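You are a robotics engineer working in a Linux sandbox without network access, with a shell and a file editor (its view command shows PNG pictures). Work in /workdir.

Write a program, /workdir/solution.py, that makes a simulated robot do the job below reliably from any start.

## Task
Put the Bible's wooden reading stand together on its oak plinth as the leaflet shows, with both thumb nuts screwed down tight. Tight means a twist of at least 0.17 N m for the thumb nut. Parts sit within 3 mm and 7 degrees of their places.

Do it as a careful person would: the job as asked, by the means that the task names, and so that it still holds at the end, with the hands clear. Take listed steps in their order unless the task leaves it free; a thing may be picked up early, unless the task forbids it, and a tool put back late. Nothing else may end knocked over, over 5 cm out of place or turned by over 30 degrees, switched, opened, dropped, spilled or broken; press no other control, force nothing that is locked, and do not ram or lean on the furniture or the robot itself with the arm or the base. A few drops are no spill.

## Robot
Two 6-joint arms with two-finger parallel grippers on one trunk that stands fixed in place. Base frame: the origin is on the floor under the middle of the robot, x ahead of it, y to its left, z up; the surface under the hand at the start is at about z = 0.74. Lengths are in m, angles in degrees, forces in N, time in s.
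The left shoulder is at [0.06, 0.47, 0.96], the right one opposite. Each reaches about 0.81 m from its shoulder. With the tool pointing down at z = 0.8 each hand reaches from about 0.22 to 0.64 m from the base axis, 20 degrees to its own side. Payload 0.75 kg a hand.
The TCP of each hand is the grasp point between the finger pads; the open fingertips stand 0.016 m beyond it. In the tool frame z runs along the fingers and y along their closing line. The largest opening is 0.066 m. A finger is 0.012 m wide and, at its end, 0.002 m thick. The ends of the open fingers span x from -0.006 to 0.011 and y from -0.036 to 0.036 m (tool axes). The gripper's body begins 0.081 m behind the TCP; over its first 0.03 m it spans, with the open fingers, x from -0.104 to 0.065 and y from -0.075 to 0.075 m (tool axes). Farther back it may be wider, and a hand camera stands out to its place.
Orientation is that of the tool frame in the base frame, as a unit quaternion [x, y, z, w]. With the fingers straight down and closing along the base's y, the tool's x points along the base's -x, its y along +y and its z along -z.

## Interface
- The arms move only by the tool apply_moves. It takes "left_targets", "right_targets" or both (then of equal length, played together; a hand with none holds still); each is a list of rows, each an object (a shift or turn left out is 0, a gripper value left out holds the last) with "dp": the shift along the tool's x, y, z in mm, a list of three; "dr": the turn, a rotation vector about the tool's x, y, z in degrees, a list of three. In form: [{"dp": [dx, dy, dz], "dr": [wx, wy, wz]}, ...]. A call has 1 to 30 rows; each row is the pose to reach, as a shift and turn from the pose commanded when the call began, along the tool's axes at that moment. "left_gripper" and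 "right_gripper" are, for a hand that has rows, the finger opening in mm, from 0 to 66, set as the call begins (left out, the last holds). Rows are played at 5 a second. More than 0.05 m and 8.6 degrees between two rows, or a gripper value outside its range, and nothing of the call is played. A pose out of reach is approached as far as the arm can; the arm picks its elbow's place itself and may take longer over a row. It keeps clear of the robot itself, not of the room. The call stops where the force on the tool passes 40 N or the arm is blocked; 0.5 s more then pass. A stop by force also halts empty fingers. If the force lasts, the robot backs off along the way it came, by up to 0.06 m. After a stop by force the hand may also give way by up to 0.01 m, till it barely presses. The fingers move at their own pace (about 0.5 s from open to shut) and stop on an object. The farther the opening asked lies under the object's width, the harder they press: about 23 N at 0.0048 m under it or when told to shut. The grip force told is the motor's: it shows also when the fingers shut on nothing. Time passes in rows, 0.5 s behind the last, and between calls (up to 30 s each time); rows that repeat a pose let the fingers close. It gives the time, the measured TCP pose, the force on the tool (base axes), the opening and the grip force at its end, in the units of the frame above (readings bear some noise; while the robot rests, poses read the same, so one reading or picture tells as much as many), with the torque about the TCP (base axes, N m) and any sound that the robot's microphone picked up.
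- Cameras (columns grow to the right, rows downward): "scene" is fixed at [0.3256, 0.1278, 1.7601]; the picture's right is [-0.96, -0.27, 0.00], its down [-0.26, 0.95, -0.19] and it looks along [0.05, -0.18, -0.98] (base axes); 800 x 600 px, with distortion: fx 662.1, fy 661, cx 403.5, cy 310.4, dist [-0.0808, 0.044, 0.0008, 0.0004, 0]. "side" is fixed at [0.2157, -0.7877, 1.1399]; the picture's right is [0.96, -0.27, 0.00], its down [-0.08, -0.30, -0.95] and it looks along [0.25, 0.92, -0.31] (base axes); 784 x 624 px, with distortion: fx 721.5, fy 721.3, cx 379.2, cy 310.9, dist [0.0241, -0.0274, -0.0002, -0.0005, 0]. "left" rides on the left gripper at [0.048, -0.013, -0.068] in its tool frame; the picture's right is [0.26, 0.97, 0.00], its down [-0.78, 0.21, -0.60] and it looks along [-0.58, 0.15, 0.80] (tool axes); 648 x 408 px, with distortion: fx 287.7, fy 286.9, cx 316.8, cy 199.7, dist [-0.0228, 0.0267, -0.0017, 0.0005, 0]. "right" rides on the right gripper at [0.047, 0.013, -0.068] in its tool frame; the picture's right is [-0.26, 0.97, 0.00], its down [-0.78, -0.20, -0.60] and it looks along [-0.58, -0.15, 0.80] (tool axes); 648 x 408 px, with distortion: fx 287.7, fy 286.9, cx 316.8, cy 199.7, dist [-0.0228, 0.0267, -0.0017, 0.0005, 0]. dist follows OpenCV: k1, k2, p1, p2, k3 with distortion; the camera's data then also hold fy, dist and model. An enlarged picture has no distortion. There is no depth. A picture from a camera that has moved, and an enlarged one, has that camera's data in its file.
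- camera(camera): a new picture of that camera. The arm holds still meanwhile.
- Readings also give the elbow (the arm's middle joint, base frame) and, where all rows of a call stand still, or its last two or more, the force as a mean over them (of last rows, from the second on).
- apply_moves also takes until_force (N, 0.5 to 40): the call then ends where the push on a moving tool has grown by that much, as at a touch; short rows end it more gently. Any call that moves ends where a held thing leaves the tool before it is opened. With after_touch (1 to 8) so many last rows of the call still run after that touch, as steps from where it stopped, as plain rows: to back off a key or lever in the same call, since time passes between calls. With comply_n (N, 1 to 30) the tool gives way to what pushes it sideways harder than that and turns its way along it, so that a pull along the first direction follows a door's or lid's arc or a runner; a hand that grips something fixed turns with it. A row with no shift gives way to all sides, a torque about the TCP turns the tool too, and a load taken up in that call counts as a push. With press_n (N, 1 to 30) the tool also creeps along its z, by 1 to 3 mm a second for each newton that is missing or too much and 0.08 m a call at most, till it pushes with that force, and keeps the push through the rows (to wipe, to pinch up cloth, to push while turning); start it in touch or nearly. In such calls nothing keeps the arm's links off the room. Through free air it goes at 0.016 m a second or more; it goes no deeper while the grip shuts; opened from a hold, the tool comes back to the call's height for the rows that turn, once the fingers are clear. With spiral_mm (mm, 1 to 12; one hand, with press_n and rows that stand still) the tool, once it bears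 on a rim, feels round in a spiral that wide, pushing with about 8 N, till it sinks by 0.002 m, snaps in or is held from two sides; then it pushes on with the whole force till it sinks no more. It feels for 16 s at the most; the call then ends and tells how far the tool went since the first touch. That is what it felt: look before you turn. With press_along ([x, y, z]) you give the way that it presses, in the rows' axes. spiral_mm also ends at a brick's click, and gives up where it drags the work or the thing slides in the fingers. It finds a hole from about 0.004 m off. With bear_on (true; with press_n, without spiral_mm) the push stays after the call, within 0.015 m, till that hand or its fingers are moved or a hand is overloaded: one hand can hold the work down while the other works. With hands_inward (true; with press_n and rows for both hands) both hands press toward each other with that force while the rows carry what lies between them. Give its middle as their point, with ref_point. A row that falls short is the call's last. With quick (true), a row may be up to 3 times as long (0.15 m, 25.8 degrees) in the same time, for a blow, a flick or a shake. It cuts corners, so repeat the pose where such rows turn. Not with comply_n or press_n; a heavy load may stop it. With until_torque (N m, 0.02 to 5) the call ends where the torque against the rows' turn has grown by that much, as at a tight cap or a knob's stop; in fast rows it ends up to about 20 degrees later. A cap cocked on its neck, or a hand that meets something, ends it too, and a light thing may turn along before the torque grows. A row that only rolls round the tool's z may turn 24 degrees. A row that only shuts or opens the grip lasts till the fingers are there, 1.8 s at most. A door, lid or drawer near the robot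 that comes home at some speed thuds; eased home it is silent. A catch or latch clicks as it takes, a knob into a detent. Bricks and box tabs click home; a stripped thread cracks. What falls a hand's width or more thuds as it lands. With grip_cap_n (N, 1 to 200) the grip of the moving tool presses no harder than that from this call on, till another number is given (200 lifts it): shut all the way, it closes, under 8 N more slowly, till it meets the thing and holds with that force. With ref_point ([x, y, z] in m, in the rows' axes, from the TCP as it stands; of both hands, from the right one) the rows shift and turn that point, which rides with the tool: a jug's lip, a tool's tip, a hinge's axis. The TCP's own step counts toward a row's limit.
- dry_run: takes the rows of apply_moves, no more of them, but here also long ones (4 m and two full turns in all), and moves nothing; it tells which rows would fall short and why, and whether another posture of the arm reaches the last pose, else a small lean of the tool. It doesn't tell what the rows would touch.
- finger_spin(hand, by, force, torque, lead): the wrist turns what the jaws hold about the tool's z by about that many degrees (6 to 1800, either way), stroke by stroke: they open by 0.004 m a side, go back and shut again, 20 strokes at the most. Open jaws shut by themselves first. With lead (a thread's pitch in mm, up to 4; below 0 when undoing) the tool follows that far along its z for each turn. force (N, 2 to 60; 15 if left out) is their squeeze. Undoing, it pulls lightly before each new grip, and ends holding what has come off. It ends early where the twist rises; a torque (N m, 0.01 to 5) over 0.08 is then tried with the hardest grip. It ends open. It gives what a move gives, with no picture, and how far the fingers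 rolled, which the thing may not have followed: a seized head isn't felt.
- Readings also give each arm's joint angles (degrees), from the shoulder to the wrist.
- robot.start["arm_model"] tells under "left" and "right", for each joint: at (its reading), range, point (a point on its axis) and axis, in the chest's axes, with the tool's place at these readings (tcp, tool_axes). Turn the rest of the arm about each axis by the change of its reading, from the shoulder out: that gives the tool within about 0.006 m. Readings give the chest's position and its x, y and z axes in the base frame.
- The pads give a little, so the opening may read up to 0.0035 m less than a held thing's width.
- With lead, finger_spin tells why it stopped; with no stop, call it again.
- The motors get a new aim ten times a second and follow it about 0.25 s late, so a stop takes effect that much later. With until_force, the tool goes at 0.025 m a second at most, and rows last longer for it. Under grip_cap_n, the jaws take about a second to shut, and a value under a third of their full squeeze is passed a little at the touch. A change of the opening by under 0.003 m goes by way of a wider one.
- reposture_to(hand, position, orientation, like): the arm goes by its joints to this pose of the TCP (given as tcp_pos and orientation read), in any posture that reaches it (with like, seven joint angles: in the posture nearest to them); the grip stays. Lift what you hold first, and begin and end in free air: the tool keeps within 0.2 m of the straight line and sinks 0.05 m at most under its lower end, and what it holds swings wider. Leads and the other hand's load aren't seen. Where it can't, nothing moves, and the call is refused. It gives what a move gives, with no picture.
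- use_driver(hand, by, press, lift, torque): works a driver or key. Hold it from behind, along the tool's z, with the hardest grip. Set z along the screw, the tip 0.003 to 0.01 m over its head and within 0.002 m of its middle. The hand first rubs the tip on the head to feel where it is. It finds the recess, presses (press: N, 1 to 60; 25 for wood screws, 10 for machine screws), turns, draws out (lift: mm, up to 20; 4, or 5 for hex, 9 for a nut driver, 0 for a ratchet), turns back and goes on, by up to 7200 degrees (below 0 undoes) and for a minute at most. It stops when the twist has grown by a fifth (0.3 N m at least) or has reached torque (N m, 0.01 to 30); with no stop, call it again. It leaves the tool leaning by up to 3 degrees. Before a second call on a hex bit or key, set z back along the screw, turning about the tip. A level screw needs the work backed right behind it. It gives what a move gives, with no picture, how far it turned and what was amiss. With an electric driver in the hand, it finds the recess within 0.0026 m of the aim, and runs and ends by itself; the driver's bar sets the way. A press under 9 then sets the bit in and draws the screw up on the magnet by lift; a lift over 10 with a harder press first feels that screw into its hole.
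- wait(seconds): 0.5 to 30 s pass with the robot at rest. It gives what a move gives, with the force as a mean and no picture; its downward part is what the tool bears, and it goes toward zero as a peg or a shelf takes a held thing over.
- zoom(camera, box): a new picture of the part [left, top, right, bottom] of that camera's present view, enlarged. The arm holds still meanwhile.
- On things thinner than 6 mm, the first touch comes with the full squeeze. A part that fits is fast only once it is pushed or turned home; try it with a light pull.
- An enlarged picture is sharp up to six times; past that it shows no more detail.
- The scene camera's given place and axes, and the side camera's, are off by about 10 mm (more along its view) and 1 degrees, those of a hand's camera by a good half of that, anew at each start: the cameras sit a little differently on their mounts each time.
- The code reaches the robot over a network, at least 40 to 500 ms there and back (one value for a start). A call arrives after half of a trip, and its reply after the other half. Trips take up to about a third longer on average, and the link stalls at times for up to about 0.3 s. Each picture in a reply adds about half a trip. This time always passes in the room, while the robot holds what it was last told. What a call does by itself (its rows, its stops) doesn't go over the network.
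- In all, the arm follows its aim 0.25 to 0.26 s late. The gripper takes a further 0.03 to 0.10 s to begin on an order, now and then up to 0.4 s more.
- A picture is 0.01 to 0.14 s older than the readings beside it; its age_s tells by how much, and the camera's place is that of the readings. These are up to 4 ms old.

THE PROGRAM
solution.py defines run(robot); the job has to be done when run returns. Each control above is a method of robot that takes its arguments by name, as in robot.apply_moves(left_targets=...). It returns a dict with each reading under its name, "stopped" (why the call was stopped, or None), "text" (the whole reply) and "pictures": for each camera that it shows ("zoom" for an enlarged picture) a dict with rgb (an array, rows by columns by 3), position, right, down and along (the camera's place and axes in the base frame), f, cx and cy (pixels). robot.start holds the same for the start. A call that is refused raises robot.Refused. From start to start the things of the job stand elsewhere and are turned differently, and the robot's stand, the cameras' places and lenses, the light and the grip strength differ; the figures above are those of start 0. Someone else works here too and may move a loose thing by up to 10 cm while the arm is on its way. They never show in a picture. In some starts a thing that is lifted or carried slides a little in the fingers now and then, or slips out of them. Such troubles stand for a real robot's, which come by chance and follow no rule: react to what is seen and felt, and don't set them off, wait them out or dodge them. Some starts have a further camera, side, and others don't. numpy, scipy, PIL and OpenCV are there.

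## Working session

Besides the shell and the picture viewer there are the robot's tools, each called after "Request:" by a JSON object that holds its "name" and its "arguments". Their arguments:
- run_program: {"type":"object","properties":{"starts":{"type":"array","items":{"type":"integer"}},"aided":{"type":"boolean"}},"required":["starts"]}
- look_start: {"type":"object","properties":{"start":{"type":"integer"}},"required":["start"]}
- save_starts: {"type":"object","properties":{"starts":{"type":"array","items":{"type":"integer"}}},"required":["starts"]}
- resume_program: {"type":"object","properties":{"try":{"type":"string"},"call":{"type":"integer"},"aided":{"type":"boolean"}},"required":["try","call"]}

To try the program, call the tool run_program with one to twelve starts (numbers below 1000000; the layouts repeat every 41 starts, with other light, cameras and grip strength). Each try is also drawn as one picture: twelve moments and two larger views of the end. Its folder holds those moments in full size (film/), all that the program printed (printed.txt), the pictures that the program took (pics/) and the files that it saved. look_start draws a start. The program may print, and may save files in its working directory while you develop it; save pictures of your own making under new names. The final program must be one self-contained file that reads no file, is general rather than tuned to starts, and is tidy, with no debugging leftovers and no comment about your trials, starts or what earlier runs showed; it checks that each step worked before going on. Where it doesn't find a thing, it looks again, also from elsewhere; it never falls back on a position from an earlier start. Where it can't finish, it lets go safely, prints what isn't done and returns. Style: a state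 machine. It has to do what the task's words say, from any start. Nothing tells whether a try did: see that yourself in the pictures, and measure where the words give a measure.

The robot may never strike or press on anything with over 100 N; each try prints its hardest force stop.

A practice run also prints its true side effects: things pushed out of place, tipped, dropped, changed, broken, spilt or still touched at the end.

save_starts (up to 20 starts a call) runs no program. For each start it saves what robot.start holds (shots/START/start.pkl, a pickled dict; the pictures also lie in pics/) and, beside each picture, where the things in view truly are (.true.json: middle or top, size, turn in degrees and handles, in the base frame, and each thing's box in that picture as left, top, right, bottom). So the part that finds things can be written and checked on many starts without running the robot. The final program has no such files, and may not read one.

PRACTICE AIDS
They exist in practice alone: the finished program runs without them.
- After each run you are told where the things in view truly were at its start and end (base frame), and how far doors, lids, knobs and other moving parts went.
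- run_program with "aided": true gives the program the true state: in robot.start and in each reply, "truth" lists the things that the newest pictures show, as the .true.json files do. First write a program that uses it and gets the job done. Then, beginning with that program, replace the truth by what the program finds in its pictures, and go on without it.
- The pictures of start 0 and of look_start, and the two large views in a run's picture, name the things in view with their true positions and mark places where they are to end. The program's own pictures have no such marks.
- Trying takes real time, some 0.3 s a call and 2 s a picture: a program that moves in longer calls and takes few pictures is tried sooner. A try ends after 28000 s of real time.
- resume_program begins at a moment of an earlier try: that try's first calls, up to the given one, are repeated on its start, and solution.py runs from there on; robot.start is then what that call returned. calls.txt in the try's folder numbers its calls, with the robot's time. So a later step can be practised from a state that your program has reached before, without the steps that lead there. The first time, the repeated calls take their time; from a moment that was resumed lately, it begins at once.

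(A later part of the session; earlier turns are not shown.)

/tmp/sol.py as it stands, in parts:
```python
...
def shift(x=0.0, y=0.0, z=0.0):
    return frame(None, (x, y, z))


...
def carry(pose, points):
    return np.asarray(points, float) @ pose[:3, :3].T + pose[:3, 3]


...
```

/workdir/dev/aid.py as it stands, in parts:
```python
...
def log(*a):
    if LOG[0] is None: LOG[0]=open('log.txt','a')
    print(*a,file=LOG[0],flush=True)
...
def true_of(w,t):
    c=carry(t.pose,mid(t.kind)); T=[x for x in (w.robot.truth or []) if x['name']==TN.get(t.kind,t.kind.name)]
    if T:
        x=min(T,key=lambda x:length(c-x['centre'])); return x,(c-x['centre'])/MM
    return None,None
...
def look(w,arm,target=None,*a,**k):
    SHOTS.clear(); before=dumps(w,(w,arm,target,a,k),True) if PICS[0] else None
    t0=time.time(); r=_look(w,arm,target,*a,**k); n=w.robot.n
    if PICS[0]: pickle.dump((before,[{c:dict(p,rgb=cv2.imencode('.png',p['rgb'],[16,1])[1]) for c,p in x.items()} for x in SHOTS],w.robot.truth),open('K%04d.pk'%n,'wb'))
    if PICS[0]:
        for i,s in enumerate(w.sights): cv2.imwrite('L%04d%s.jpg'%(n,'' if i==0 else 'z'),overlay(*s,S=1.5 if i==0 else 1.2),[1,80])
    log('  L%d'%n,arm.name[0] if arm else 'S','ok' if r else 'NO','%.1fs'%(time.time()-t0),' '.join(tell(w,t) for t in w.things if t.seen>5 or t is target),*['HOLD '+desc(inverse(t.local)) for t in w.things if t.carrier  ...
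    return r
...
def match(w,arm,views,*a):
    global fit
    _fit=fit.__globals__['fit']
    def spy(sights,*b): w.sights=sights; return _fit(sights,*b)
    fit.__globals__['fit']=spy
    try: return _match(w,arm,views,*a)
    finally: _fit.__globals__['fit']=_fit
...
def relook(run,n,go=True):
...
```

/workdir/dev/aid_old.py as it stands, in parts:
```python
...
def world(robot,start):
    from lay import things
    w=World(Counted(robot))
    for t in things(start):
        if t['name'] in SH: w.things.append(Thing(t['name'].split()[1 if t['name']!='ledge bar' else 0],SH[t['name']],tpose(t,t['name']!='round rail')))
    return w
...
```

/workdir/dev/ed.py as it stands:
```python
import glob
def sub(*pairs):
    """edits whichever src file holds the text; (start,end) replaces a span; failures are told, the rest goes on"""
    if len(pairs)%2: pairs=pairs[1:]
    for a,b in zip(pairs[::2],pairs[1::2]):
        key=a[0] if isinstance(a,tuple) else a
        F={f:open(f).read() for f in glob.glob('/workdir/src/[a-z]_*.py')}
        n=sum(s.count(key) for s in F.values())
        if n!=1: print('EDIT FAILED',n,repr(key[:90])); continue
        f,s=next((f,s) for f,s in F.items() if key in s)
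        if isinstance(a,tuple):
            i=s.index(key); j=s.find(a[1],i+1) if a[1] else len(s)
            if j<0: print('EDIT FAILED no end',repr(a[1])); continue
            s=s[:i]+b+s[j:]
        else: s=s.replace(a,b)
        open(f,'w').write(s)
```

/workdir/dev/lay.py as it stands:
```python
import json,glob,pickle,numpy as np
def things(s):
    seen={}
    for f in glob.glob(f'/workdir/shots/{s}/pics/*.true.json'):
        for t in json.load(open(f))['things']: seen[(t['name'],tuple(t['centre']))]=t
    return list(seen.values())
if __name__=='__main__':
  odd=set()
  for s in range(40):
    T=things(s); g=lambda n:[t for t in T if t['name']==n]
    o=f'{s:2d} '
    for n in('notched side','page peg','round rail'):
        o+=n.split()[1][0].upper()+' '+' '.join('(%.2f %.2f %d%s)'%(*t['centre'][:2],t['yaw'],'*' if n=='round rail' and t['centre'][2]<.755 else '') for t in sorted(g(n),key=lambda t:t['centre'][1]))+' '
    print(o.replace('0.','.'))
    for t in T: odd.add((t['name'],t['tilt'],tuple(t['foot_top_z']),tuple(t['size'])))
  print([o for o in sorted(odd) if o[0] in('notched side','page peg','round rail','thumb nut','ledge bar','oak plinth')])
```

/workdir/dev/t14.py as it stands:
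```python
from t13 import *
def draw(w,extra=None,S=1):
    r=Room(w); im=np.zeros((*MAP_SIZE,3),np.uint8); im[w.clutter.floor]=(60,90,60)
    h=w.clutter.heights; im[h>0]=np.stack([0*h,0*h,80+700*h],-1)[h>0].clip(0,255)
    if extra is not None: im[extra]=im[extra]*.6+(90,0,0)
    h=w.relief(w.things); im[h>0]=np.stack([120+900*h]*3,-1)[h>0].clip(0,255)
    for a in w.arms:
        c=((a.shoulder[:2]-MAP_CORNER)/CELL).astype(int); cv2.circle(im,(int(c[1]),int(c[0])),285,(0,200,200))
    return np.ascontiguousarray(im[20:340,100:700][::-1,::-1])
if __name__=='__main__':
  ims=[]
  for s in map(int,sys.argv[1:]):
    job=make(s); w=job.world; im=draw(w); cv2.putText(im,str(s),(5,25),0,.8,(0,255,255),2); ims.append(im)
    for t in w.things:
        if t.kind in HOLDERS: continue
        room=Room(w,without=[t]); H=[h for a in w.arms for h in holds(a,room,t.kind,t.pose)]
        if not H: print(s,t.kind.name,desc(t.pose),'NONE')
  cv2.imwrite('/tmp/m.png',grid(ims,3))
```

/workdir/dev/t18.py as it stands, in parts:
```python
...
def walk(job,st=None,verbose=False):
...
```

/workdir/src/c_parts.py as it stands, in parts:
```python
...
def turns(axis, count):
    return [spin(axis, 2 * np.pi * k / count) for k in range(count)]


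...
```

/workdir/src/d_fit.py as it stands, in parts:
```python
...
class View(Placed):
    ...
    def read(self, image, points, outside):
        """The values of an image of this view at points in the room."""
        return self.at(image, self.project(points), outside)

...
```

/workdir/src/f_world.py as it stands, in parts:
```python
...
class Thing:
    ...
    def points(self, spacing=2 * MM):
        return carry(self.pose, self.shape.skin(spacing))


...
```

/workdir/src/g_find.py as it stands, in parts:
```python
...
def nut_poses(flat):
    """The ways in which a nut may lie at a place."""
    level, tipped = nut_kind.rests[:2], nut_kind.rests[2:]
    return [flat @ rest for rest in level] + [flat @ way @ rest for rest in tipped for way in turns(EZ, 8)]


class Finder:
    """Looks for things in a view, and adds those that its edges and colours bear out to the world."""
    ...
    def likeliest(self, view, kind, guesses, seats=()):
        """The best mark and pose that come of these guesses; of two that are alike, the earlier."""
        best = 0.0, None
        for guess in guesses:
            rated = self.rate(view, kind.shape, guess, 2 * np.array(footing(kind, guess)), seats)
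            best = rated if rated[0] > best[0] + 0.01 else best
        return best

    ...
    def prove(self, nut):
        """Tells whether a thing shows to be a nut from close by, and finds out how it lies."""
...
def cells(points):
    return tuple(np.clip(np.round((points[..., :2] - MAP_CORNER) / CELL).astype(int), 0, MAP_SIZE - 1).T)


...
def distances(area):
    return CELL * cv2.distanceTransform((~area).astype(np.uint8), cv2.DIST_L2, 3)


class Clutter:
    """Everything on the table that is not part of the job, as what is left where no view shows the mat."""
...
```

```bash
cd /workdir; cat src/i_moves.py
```

```text
# ------------------------------------------------------------------- moves

class Trouble(Exception):
    """A step did not come out as it should."""


class Hands:
    """The moves of the job, each guided by the hand's camera and checked."""

    def __init__(self, world):
        self.world = world

    def gripped(self, arm):
        """Whether the fingers have shut on something of the width that their grasp is meant for."""
        return -5 * MM < arm.opening - arm.grasp.width < 3.5 * MM

    def expect(self, arm, stopped=None):
        load = self.world.load(arm)
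        if load and arm.opening < 3 * MM:
            raise Trouble(f"the {load.kind.name} has left the {arm.name} hand")
        if stopped:
            raise Trouble(f"the {arm.name} arm was {stopped}")

    def move(self, arm, pose, pace=0.5, **options):
        self.expect(arm, arm.move(pose, pace, **options))

    def see(self, arm, thing, above=False, again=False):
        """Looks at a thing. One that has been seen just before may now be out of sight, but not gainsaid."""
        self.world.look(arm, thing, above)
        shown = any(each.shown for each in [thing] + self.world.riders(thing))
        if not (shown or thing.carrier is arm or (again and not thing.gainsaid)):
            raise Trouble(f"the {arm.name} camera does not show the {thing.kind.name} where it should be")

    def travel(self, arm, target, opening=None, stay_up=False):
        """Goes to a pose: up till there is room, across, and down."""
        world, load = self.world, self.world.load(arm)
        room = Room(world, hands=[world.other(arm)])
        points = hand_points(max(arm.opening, opening or 0))
        if load:
            points = np.vstack([points, carry(load.local, load.shape.skin(8 * MM))])

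        def above(pose):
            heights = [raised(pose, height) for height in np.arange(0, 0.3, 0.01)]
            return next((each for each in heights if room.roomy(each, points)), pose)

        rise, end = above(arm.pose), above(target)
        first, last = arm.joints_for(rise), arm.joints_for(end)
        count = 2 + int(np.abs(last - first)[:5].max() / (1.5 * DEG) + abs(last - first)[5] / (8 * DEG))
        crossing, up = np.linspace(first, last, count), np.array([0, -1, 0, 0, 1, 0]) * DEG
        lifts = np.array([next((lift for lift in range(30) if room.gap(carry(arm.pose_at(joints + lift * up), points), ROOMY)
                                > 0.8 * ROOMY), 30) for joints in crossing])
        offsets = np.abs(np.subtract.outer(np.arange(count), np.arange(count)))
        lifts = (lifts - np.maximum(offsets - 3, 0)).max(1)
        if apart(arm.pose, arm.pose_at(first + lifts[0] * up))[0] > 5 * MM:
            self.expect(arm, arm.follow(arm.straight(rise) + [first + lifts[0] * up], 0.6))
        self.expect(arm, arm.follow(crossing + np.outer(lifts, up), 0.8 if load else 1.0, opening=opening))
        if apart(arm.pose, target)[0] > 8 * MM and not stay_up:
            self.move(arm, target, 0.6)

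    def retire(self, arm):
        """Takes an empty hand out of the way and out of sight; one with a load only rises clear."""
        if self.world.load(arm):
            self.travel(arm, arm.pose, stay_up=True)
        elif apart(arm.pose, arm.rest)[0] > 0.03:
            self.travel(arm, arm.rest)

    def home_in(self, arm, pose):
        """Goes the last millimetres to a pose, but does not stay pressing on what the fingertips meet."""
        for back in (4 * MM, MM, 0, 0):
            if arm.borne or (not back and apart(arm.pose, pose)[0] < 1.8 * MM):
                break
            self.expect(arm, arm.play([arm.joints_for(backed(pose, back))] * 2))
        if arm.borne:
            self.expect(arm, arm.play([arm.joints_for(raised(arm.pose, MM))] * 2, 0))

    def approach(self, thing, hold, distance=0.06):
        """Brings the open hand in front of a hold on a thing, and looks at it."""
        world, arm = self.world, hold.arm
        self.travel(arm, backed(thing.pose @ hold.way @ hold.grasp.pose, distance), hold.grasp.opening)
        if thing.kind is nut_kind and not thing.held:
            world.look(arm, thing)
            thing.proved = Finder(world, world.view, arm).prove(thing)
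            if not thing.proved:
                raise Trouble("no thumb nut is where one seemed to be")
        self.see(arm, thing, thing.kind.seen_from_above)

    def close_on(self, thing, hold):
        """Goes in to a hold on a thing and shuts the hand; gives the thing's pose in the hand."""
        arm, tool = hold.arm, hold.way @ hold.grasp.pose
        self.move(arm, backed(thing.pose @ tool, 0.022), 0.4)
        self.see(arm, thing, again=True)
        self.move(arm, backed(thing.pose @ tool, 0.008), 0.4)
        self.home_in(arm, thing.pose @ tool)
        if apart(arm.pose, thing.pose @ tool)[0] > 6 * MM:
            raise Trouble(f"the {arm.name} hand does not get to the {thing.kind.name}")
        arm.grasp = hold.grasp
        arm.grip(0)
        if not self.gripped(arm):
            raise Trouble(f"the {arm.name} hand has not got the {thing.kind.name}")
        off = inverse(thing.pose @ tool) @ arm.pose
        return inverse(hold.grasp.pose @ frame(turn(turn_vector(off[:3, :3]) * EY), off[:3, 3] * (1, 0, 1)))

    def ease(self, arm):
        """Takes the push off whatever the hand bears on."""
        arm.play([arm.joints] * 2, 0)

    def let_go(self, arm, back=0.05):
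        self.ease(arm)
        arm.grip(arm.grasp.opening)
        arm.grasp = None
        self.move(arm, backed(arm.pose, back), 0.3)

    def pick(self, thing, hold):
        local = self.close_on(thing, hold)
        thing.carrier, thing.local, thing.freedom = hold.arm, local, IN_HAND
        self.move(hold.arm, raised(hold.arm.pose, thing.kind.joint.entry + 0.015), 0.2)
        self.see(hold.arm, thing)

    def hand_over(self, thing, pose, taker):
        giver = thing.carrier
        self.travel(giver, pose @ inverse(thing.local))
        self.see(giver, thing)
        self.approach(thing, taker, 0.08)
        local = self.close_on(thing, taker)
        thing.carrier, thing.local = taker.arm, local
        self.let_go(giver, 0.09)
        taker.arm.grip(0)
        self.expect(taker.arm)
        self.retire(giver)
        self.see(taker.arm, thing)

    def lower(self, thing, goal, heights, learn=0.0):
        """Leads a held part through these heights over its goal; tells at what height it ended."""
        arm = thing.carrier
        path = [arm.joints_for(raised(goal, height) @ inverse(thing.local)) for height in heights]
        self.expect(arm, arm.play(path + path[-1:], learn))
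        return thing.pose[2, 3] - goal[2, 3]

    def lay_down(self, thing, goal):
        arm = thing.carrier
        self.travel(arm, raised(goal, 0.02) @ inverse(thing.local))
        self.see(arm, thing)
        self.lower(thing, goal, (0.012, 0.008), 0.6)
        for height in np.arange(4, -12, -3) * MM:
            if self.lower(thing, goal, [height]) > height + 3 * MM:
                break
        flat = flat_pose(*thing.pose[:2, 3], goal[2, 3], heading((thing.pose @ inverse(goal))[:3, 0]))
        thing.carrier, thing.local, thing.freedom = None, flat @ frame(goal[:3, :3]), ON_TABLE
        self.let_go(arm)
        self.see(arm, thing)

    def insert(self, thing, plinth, seat):
        """Puts a held part down into its seat on the plinth, and tries anew where it does not go in."""
        arm, joint = thing.carrier, thing.kind.joint
        self.travel(arm, raised(plinth.pose @ seat, joint.entry + 0.02) @ inverse(thing.local))
        self.see(arm, plinth, thing.kind.seen_from_above)
        first = thing.local
        for count, aim in enumerate(joint.aims):
            self.move(arm, raised(plinth.pose @ seat, joint.entry + 0.009) @ inverse(thing.local), 0.3)
            self.see(arm, plinth, thing.kind.seen_from_above, again=True)
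            slid, turned = apart(shift(*PADS), thing.local @ inverse(first) @ shift(*PADS))
            if count and (slid > 6 * MM or turned > 8 * DEG):
                raise Trouble(f"the {thing.kind.name} has slid in the fingers")
            goal = plinth.pose @ shift(*aim) @ seat
            for height in (6, 4.5, 3, 2.5, 2, 2):
                self.lower(thing, goal, [joint.entry + height * MM], 0.6)
                if height <= 3 and length(thing.pose[:2, 3] - goal[:2, 3]) < 0.7 * MM:
                    break
            if self.sink(thing, goal, count < joint.spirals):
                self.world.find_in_hand(arm, self.world.hand_view(arm))
                rise = (thing.points(8 * MM) - carry(goal, thing.shape.skin(8 * MM)))[:, 2].max()
                if rise < joint.home + 3 * MM and misfit(thing, shift(*(thing.pose - goal)[:2, 3]) @ goal) < 1.6:
                    return
            self.move(arm, raised(arm.pose, goal[2, 3] + joint.entry + 0.009 - thing.pose[2, 3]), 0.25)
        raise Trouble(f"the {thing.kind.name} does not go into its place")

    def sink(self, thing, goal, feel):
        """Lowers a part from just over its seat, and may feel it in from the rim; tells whether it went in."""
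        joint = thing.kind.joint
        for top in np.arange(joint.entry + 2 * MM, 0, -joint.stride):
            bottom = max(top - joint.stride, -2.5 * MM)
            height = self.lower(thing, goal, np.linspace(top, bottom, 4)[1:])
            entered = height < joint.entry - 7 * MM
            if height > max(bottom + joint.lag + entered * 3 * MM, joint.home):
                if feel:
                    self.lower(thing, goal, [height - MM])
                    thing.carrier.feel_in(7, 3.5)
                    self.expect(thing.carrier)
                return thing.pose[2, 3] - goal[2, 3] < joint.home
        return self.lower(thing, goal, (-3 * MM, -4.5 * MM)) < joint.home

    def slide(self, plinth, hold, poses):
        """Pinches the plinth's end and draws it over the table through these poses."""
        arm, tool = hold.arm, hold.way @ hold.grasp.pose
        self.approach(plinth, hold)
        self.close_on(plinth, hold)
        height = arm.pose[2, 3]
        for pose in poses:
            target = pose @ tool
            target[2, 3] = height
            start, count = arm.pose, 1 + int(apart(arm.pose, target)[0] / 0.05)
            for k in range(count):
                before = arm.pose
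                self.move(arm, between(start, target, (k + 1) / count), 0.25)
                plinth.put(shift(*(arm.pose - before)[:2, 3]) @ plinth.pose)
                self.see(arm, plinth, above=True)
        self.let_go(arm)
        self.see(arm, plinth, above=True)

    def screw(self, arm, nut, seat):
        """Turns a nut that sits on its stud down stroke by stroke; gives the twist that it ends with."""
        grasp, plinth = nut_kind.grasps[0], nut.carrier
        start, end = 165 * DEG * arm.side, -165 * DEG * arm.side
        nut.local, twist = raised(seat, max(0.0, nut.local[2, 3] - seat[2, 3])), 0.0
        for stroke in range(12):
            self.expect(arm, arm.roll(start))
            if stroke % 2 == 0:
                self.see(arm, nut)
            height = max(0.0, nut.local[2, 3] - seat[2, 3])
            centred = frame(DOWN, (plinth.pose @ raised(seat, height) @ grasp.pose)[:3, 3])
            joints = np.r_[arm.joints_for(centred)[:5], start]
            for _ in range(3):
                if apart(arm.pose, arm.pose_at(joints))[0] > 1.5 * MM:
                    self.expect(arm, arm.play([joints] * 2))
            arm.grasp = grasp
            arm.grip(0)
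            if not self.gripped(arm):
                raise Trouble("the fingers do not find the thumb nut")
            if arm.roll(end, 0.9 * MM, (23 if height > 4 * MM else 12) * DEG, until_torque=0.16):
                twist = max(twist, self.tighten(arm, end))
            nut.local = raised(nut.local, -min(0.9 * MM, height))
            arm.grip(0.036)
            if twist > TIGHT:
                break
        self.let_go(arm, 0.03)
        return twist

    def tighten(self, arm, end):
        """Turns on in small steps till the twist is ample or the pads slip; gives the most that it reached."""
        readings, peak = [0.0], 0.0
        while peak < AMPLE and len(readings) < 26 and abs(arm.joints[5]) < abs(end) + 8 * DEG:
            arm.roll(arm.command[5] - arm.side * (3 if readings[-1] < 0.05 else 1.2) * DEG)
            readings.append(arm.twist)
            peak = max(peak, np.mean(readings[-2:]))
        return peak - WRIST_FRICTION


# Twists in N m: what the job asks with a margin, the reading to stop at, and the wrist's own share in it.
TIGHT, AMPLE, WRIST_FRICTION = 0.21, 0.37, 0.06


def misfit(thing, goal):
    """How far a part is from its goal, with 1 for 3 mm or 5 degrees."""
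    off, middle = inverse(goal) @ thing.pose, thing.shape.skin().mean(0)
    axis = {nut_kind: EZ, peg_kind: EZ, rail_kind: EX}.get(thing.kind)
    if axis is None:
        angle = min(apart(way, off)[1] for way in thing.kind.alike)
    else:
        cosine = axis @ off[:3, :3] @ axis
        angle = np.arccos(np.clip(abs(cosine) if thing.kind is rail_kind else cosine, -1, 1))
    return max(length(carry(off, middle) - middle) / (3 * MM), angle / (5 * DEG))
```

```bash
cd /workdir/dev; time ./py t18.py 037 2>&1 | tail -40; time ./py t12.py $(ls ../shots | sort -n | head -41 | tr '\n' ' ') 2>&1 | awk '{printf "%s | ", $0}'
```

```text
037_start14  18s le:r_ SLIDE[ 0.46 -0.3 ] le:r nu:r nu:r_ nu:r si:r si:lr ra:r ra:r ra:r pe:r pe:lr
037_start21  10s le:r_ nu:r_ SLIDE[ 0.48 -0.33] le:r nu:r nu:r si:rlr si:lr ra:r ra:r UNBLOCK:ra LOOKROUND UNBLOCK:ra TROUBLE no hand can get at the round rail [0.543 0.187 0.748]
037_start41  16s le:r_ SLIDE[ 0.4  -0.21] le:r nu:r nu:l_ nu:r si:lr si:lr ra:lr ra:lr ra:r pe:l pe:lr
037_start42  23s le:r_ SLIDE[ 0.43 -0.26] le:r nu:r nu:lr si:lr si:lr ra:r ra:lr ra:lr pe:lr pe:lr
037_start43  16s le:r_ nu:r_ nu:r_ SLIDE[ 0.42 -0.23] le:r nu:r nu:r si:lr si:lr ra:r ra:lr ra:lr pe:l pe:lr
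037_start47  19s le:r_ nu:r_ SLIDE[ 0.43 -0.25] le:r nu:r nu:r si:lr si:lr ra:lr ra:lr ra:lr pe:lr pe:lr
037_start48  22s le:r_ nu:r_ nu:r_ ra:r_ SLIDE[ 0.43 -0.25] le:r nu:r nu:r si:lr si:lr ra:r ra:lr ra:r pe:l pe:lr
037_start49  20s le:r_ nu:r_ nu:r_ SLIDE[ 0.45 -0.26] le:r nu:r nu:r si:lr si:lr ra:lr ra:lr ra:lr pe:lr pe:lr
Still running in the background as job /tmp/bash_jobs.1000/61a9a21fa9a4 (pid 10071).
real	2m26.560s
user	2m10.969s
sys	0m0.550s
```

```bash
tail -n 1 /tmp/bash_jobs.1000/61a9a21fa9a4/stdout; cat /tmp/bash_jobs.1000/61a9a21fa9a4/stderr
```

```text
0 16.5s  -1 cradle -2 rail WRONG page peg 31 -73 -1 peg | 1 12.8s  | 2 13.1s  WRONG thumb nut 328 -26 | 3 11.7s  | 4 13.1s  -1 rail | 5 16.3s  WRONG thumb nut 343 -4 | 6 11.9s  -1 block -1 bar -2 side -2 peg | 7 13.2s  | 8 13.5s  | 9 13.9s  | 10 14.7s  WRONG thumb nut 348 -72 | 11 10.0s  WRONG thumb nut 341 -67 | 12 10.4s  | 13 16.1s  -1 bar WRONG thumb nut 423 -13 -1 nut | 14 13.4s  | 15 13.9s  WRONG ledge bar 579 4 -2 peg | 16 20.4s  | 17 18.0s  -1 nut -1 rail | 18 10.9s  -1 rail | 19 12.0s  | 20 16.2s  -1 cradle -2 rail -2 peg | 21 15.0s  -1 plinth WRONG rail cradle 19 -0 WRONG ledge bar 18 -0 WRONG thumb nut 19 87 WRONG thumb nut 18 -29 WRONG notched side 18 1 WRONG notched side 18 1 WRONG round rail 18 -0 WRONG round rail 18 -0 WRONG round rail 22 2 WRONG page peg 19 0 WRONG page peg 19 0 | 22 12.8s  -1 bar | 23 25.5s  -1 bar WRONG thumb nut 335 -41 -1 nut -1 peg | 24 14.1s  | 25 14.8s  | 26 16.7s  | 27 19.4s  -1 bar WRONG thumb nut 375 46 | 28 16.8s  -1 bar WRONG thumb nut 381 -67 -1 peg | 29 12.9s  | 30 14.3s  | 31 13.5s  -1 cradle | 32 15.6s  WRONG plinth 0 89 WRONG parts block 50 -0 WRONG rail cradle 50 -1 WRONG ledge bar 40 1 WRONG thumb nut 45 -25 WRONG thumb nut 46 34 WRONG notched side 50 -1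 WRONG notched side 49 -0 WRONG round rail 50 -1 WRONG round rail 49 -1 -1 rail WRONG page peg 35 -0 -1 peg | 33 17.0s  | 34 20.4s  -1 cradle WRONG ledge bar 545 -7 WRONG thumb nut 363 17 -3 rail -1 peg | 35 16.5s  -1 cradle -1 bar -3 rail -1 peg | 36 22.7s  -1 peg | 37 26.4s  WRONG thumb nut 458 -33 | 38 28.6s  -1 bar WRONG thumb nut 404 17 | 39 22.1s  | 
real	2m26.560s
user	2m10.969s
sys	0m0.550s

real	10m45.542s
user	11m37.362s
sys	0m16.112s
```

```bash
cd /tmp; python3 -c "
import cv2,numpy as np
ims=[cv2.imread('/tmp/d%d.png'%s) for s in (2,5,10,11)]
cv2.imwrite('/tmp/m.png',np.vstack([np.hstack(ims[:2]),np.hstack(ims[2:])]))"
```

```text
(no output)
```

View /tmp/m.png

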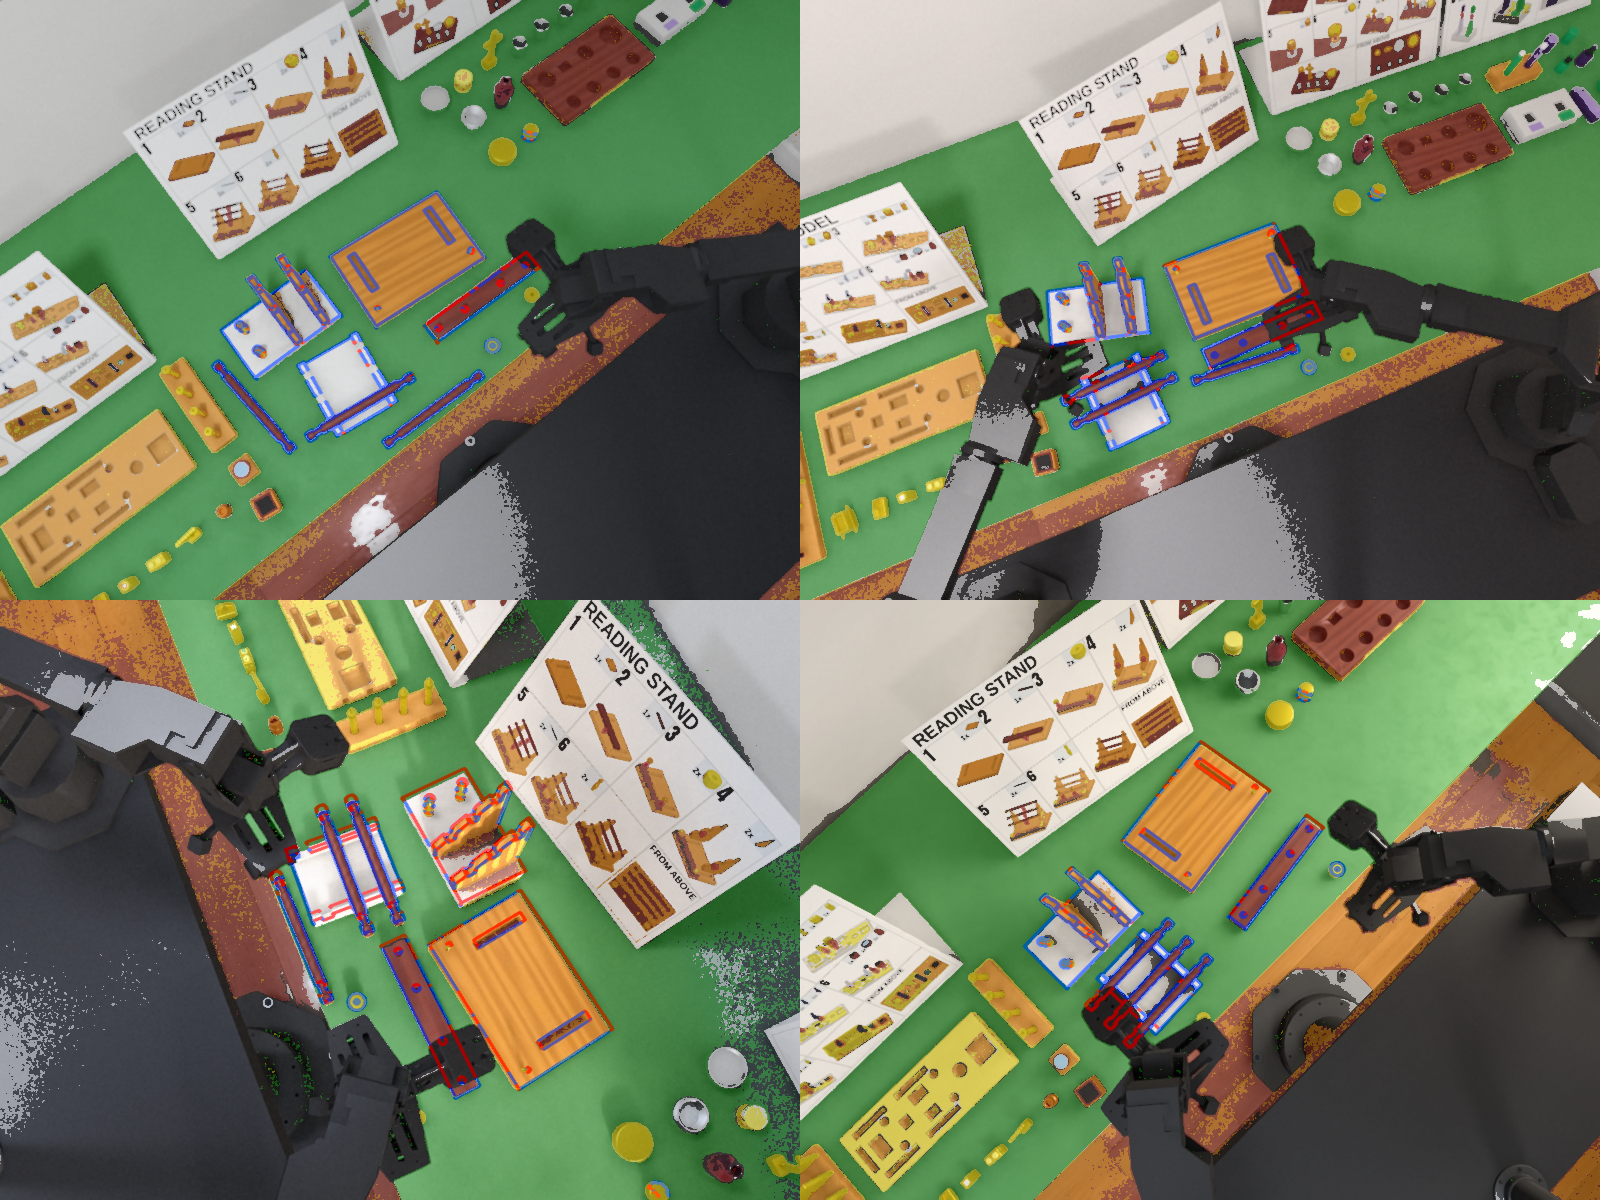

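```bash
cd /workdir/dev; cat > /tmp/e.py <<'E'
from ed import sub
sub('''def nut_poses(flat):
    """The ways in which a nut may lie at a place."""
    level, tipped = nut_kind.rests[:2], nut_kind.rests[2:]
    return [flat @ rest for rest in level] + [flat @ way @ rest for rest in tipped for way in turns(EZ, 8)]


''','',
'''    def lies(self, kind, flat):''','''    def nut_poses(self, flat):
        """The ways in which a nut may lie at a place; it can have fallen and tipped only where the mat was free."""
        level, tipped = nut_kind.rests[:2], nut_kind.rests[2:]
        if distances(~self.world.clutter.floor)[cells(flat[:3, 3])] < 12 * MM:
            tipped = []
        return [flat @ rest for rest in level] + [flat @ way @ rest for rest in tipped for way in turns(EZ, 8)]

    def lies(self, kind, flat):''',
'''            guesses = [pose for each in (nut_poses(flat) if kind is nut_kind else near) for pose in self.lies(kind, each)]
''','''            flats = self.nut_poses(flat) if kind is nut_kind else near
            guesses = [pose for each in flats for pose in self.lies(kind, each)]
''',
'''        foot = carry(nut.pose, 7.5 * MM * EZ)[:2], nut.points()[:, 2].min()
        mark, pose = self.likeliest(self.view, nut_kind, [nut.pose] + nut_poses(shift(*foot[0], max(foot[1], TABLE))))
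''','''        foot = shift(*carry(nut.pose, 7.5 * MM * EZ)[:2], max(nut.points()[:, 2].min(), TABLE))
        mark, pose = self.likeliest(self.view, nut_kind, [nut.pose] + self.nut_poses(foot))
''')
E
./py /tmp/e.py
cat > t20.py <<'E'
"""prove() on every logged approach look at a nut"""
from aid import *
import re
for run in sys.argv[1:]:
  for d in sorted(glob.glob('/workdir/runs/%s*'%run)):
    L=open(d+'/log.txt').read().split('\n'); st=''
    for l in L:
        if l.startswith('=='): st=l
        m=re.match(r'  L(\d+) [lr]',l)
        if m and ' approach nu' in st:
            st=''; n=int(m.group(1))
            LOG[0]=open('/dev/null','w'); w,arm,t=relook(d.split('/')[-1],n,False); LOG[0]=open('/dev/null','w')
            w.clutter=Clutter(); w.clutter.floor[:]=True
            w.look(arm,t); t0=time.time(); p0=t.pose; F=Finder(w,w.view,arm); marks=[]
            _r=F.rate
            def rate(*a):
                r=_r(*a); marks.append((round(r[0],2),int(np.degrees(np.arccos(np.clip(r[1][2,2],-1,1)))))); return r
            F.rate=rate; ok=F.prove(t); x,e=true_of(w,t)
            print(d.split('/')[-1],n,ok,'%.1fs'%(time.time()-t0),'tilt %.0f'%np.degrees(np.arccos(np.clip(t.pose[2,2],-1,1))),'err',e.round(0) if x else None,'truez %.3f'%x['centre'][2] if x else '',marks[:3],max(marks[3:11]),max(marks[11:]),flush=True)
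E
time ./py t20.py 037
```

```text
037_start14 128 True 1.5s tilt 0 err [-26.  13.   0.] truez 0.747 [(0.8, 0), (0.8, 0), (0.66, 180)] (0.56, 45) (0.44, 89)
037_start14 201 True 1.4s tilt 0 err [-25.  14.   0.] truez 0.747 [(0.72, 0), (0.72, 0), (0.55, 180)] (0.47, 45) (0.47, 89)
037_start14 225 True 1.4s tilt 0 err [-27.  10.   0.] truez 0.747 [(0.78, 0), (0.78, 0), (0.66, 180)] (0.55, 45) (0.44, 89)
037_start21 62 True 1.4s tilt 0 err [  8. -11.   0.] truez 0.747 [(0.77, 0), (0.77, 0), (0.65, 180)] (0.6, 45) (0.47, 89)
037_start21 152 True 1.4s tilt 0 err [  8. -10.   0.] truez 0.747 [(0.83, 0), (0.83, 0), (0.71, 180)] (0.63, 45) (0.55, 89)
037_start21 226 True 1.5s tilt 0 err [  9. -10.   1.] truez 0.747 [(0.78, 0), (0.78, 0), (0.63, 180)] (0.61, 45) (0.49, 89)
037_start41 127 True 1.5s tilt 0 err [-10.   1.   0.] truez 0.747 [(0.79, 0), (0.79, 0), (0.66, 180)] (0.55, 45) (0.5, 89)
037_start41 228 True 1.4s tilt 0 err [-10.   3.   0.] truez 0.747 [(0.91, 0), (0.91, 0), (0.0, 180)] (0.61, 45) (0.47, 89)
037_start41 231 True 1.4s tilt 0 err [-10.   3.   0.] truez 0.747 [(0.78, 0), (0.78, 0), (0.65, 180)] (0.55, 45) (0.41, 89)
037_start42 124 True 1.4s tilt 0 err [2. 5. 0.] truez 0.747 [(0.82, 0), (0.82, 0), (0.68, 179)] (0.57, 45) (0.47, 89)
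037_start42 223 True 1.4s tilt 0 err [3. 9. 0.] truez 0.747 [(0.74, 180), (0.82, 0), (0.74, 180)] (0.58, 45) (0.45, 89)
037_start42 225 True 1.4s tilt 0 err [ 2. 10.  0.] truez 0.747 [(0.82, 0), (0.82, 0), (0.69, 180)] (0.56, 45) (0.43, 89)
037_start42 248 True 1.4s tilt 0 err [3. 6. 1.] truez 0.747 [(0.83, 0), (0.83, 0), (0.68, 180)] (0.63, 45) (0.44, 89)
037_start43 63 True 1.4s tilt 0 err [ 2. -1.  0.] truez 0.747 [(0.79, 0), (0.79, 0), (0.66, 180)] (0.57, 45) (0.44, 89)
037_start43 84 True 1.8s tilt 0 err [ 1. -0.  0.] truez 0.747 [(0.79, 0), (0.79, 0), (0.65, 180)] (0.58, 45) (0.44, 89)
037_start43 132 True 1.6s tilt 45 err [-1.  1. -0.] truez 0.751 [(0.0, 90), (0.49, 0), (0.0, 180)] (0.83, 45) (0.6, 89)
037_start43 231 True 1.7s tilt 0 err [ 1. -1.  1.] truez 0.747 [(0.83, 0), (0.83, 0), (0.7, 180)] (0.56, 45) (0.5, 89)
037_start43 349 True 1.5s tilt 45 err [-1.  0.  1.] truez 0.750 [(0.44, 0), (0.46, 0), (0.42, 180)] (0.85, 45) (0.66, 89)
037_start47 61 True 1.6s tilt 0 err [12. -8.  0.] truez 0.747 [(0.8, 0), (0.8, 0), (0.67, 180)] (0.57, 45) (0.46, 89)
037_start47 148 True 1.7s tilt 0 err [14. -8.  0.] truez 0.747 [(0.79, 0), (0.79, 0), (0.67, 180)] (0.59, 45) (0.5, 89)
037_start47 232 True 1.7s tilt 0 err [ 11. -10.   0.] truez 0.747 [(0.84, 0), (0.83, 0), (0.7, 180)] (0.59, 45) (0.45, 89)
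037_start48 84 True 1.3s tilt 0 err [ 2. -4.  0.] truez 0.747 [(0.83, 0), (0.83, 0), (0.69, 180)] (0.54, 45) (0.42, 89)
037_start48 129 False 1.4s tilt 0 err [-58.  15.   0.] truez 0.747 [(0.0, 0), (0.0, 0), (0.0, 180)] (0.0, 45) (0.0, 89)
037_start48 141 True 1.4s tilt 0 err [ 1. -4.  0.] truez 0.747 [(0.82, 0), (0.82, 0), (0.66, 180)] (0.54, 45) (0.42, 89)
037_start49 62 True 1.4s tilt 0 err [22.  2.  0.] truez 0.747 [(0.8, 0), (0.8, 0), (0.66, 180)] (0.56, 45) (0.46, 89)
037_start49 84 True 1.4s tilt 0 err [21.  3.  1.] truez 0.747 [(0.82, 0), (0.81, 0), (0.67, 180)] (0.54, 45) (0.43, 89)
037_start49 174 True 1.4s tilt 0 err [20.  2.  1.] truez 0.747 [(0.8, 0), (0.8, 0), (0.65, 180)] (0.55, 45) (0.46, 89)
037_start49 288 True 1.4s tilt 0 err [24. -0.  1.] truez 0.747 [(0.79, 0), (0.79, 0), (0.67, 180)] (0.57, 45) (0.45, 89)
real	0m55.345s
user	0m57.743s
sys	0m0.222s
```

```bash
cd /workdir; awk 'length>120{print FILENAME":"FNR": "length": "$0}' src/*; python3 -m pyflakes --version 2>&1 | head -1; cat src/* > /tmp/all.py; python3 - <<'E'
import ast,re,collections
src=open('/tmp/all.py').read(); t=ast.parse(src)
names=collections.Counter(re.findall(r'[A-Za-z_]\w*',src))
for n in ast.walk(t):
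    if isinstance(n,(ast.FunctionDef,ast.ClassDef)) and names[n.name]<2: print('unused',n.name)
    if isinstance(n,ast.Name) and isinstance(n.ctx,ast.Store) and names[n.id]<2: print('unused var',n.id)
    if isinstance(n,ast.Attribute) and isinstance(n.ctx,ast.Store) and names[n.attr]<2: print('unused attr',n.attr)
    if isinstance(n,ast.arg) and names[n.arg]<2: print('unused arg',n.arg)
E
```

```text
src/c_parts.py:176: 123:     slanted = [Grasp(9.5 * EZ + 4 * leaning(tilt, EX), leaning(tilt, EX), EY, 24, 1 + min(abs(tilt), 180 - abs(tilt)) / 20)
src/c_parts.py:182: 126:     spots = [(-38, 30), (-15, 32), (-13, 52), (-10, 66), (15, 35), (15, 55), (22, 74), (22, 90), (42, 50), (42, 75), (44, 98)]
src/c_parts.py:221: 123:             + [grasp(height, depth, tilt, cost) for tilt in tilts for height, depth, cost in ((51.5, 5, 2.5), (52, 3, 4))])
src/e_arm.py:183: 122:         rows = [{"dp": [0, 0, sink / MM * k / count], "dr": [0, 0, twist / DEG * k / count]} for k in range(1, count + 1)]
src/f_world.py:243: 122:                 thing.colour = max(view.colour_match(body, [b for b in shown if b is not body]) for view, shown in sights)
src/g_find.py:81: 123:         return [Body(thing.shape, thing.pose, measured=False) for thing in self.world.things] + self.world.hiding(self.arm)
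src/g_find.py:140: 121:         heights = cv2.erode(self.world.relief([thing for thing in self.world.things if not thing.held]), np.ones((2, 2)))
src/h_plan.py:21: 121:         things = [thing for thing in world.things if thing not in without and (thing.carrier in hands or not thing.held)]
src/h_plan.py:128: 123:     rated = sorted((abs(pitch) / 50 + (abs(yaw) + abs(bank)) / 40 + 6 * (0.4 - x) + 6 * (z - 0.88), pitch, yaw, bank, x, z)
src/h_plan.py:269: 123:         return np.all(clearance[cells(outline + steps[:, None])].min(0) > np.minimum(0.02, at_start + 0.2 * gone) - 3 * MM)
src/i_moves.py:52: 125:         lifts = np.array([next((lift for lift in range(30) if room.gap(carry(arm.pose_at(joints + lift * up), points), ROOMY)
src/j_job.py:154: 121:         loose = [thing for thing in world.things if thing.kind in (ledge_kind, nut_kind, rail_kind) and thing is not part
src/j_job.py:282: 121:         """Checks the place of each thing from above, and finds those that are gone, if need be by the hands' cameras."""
python3.13: No module named pyflakes
```

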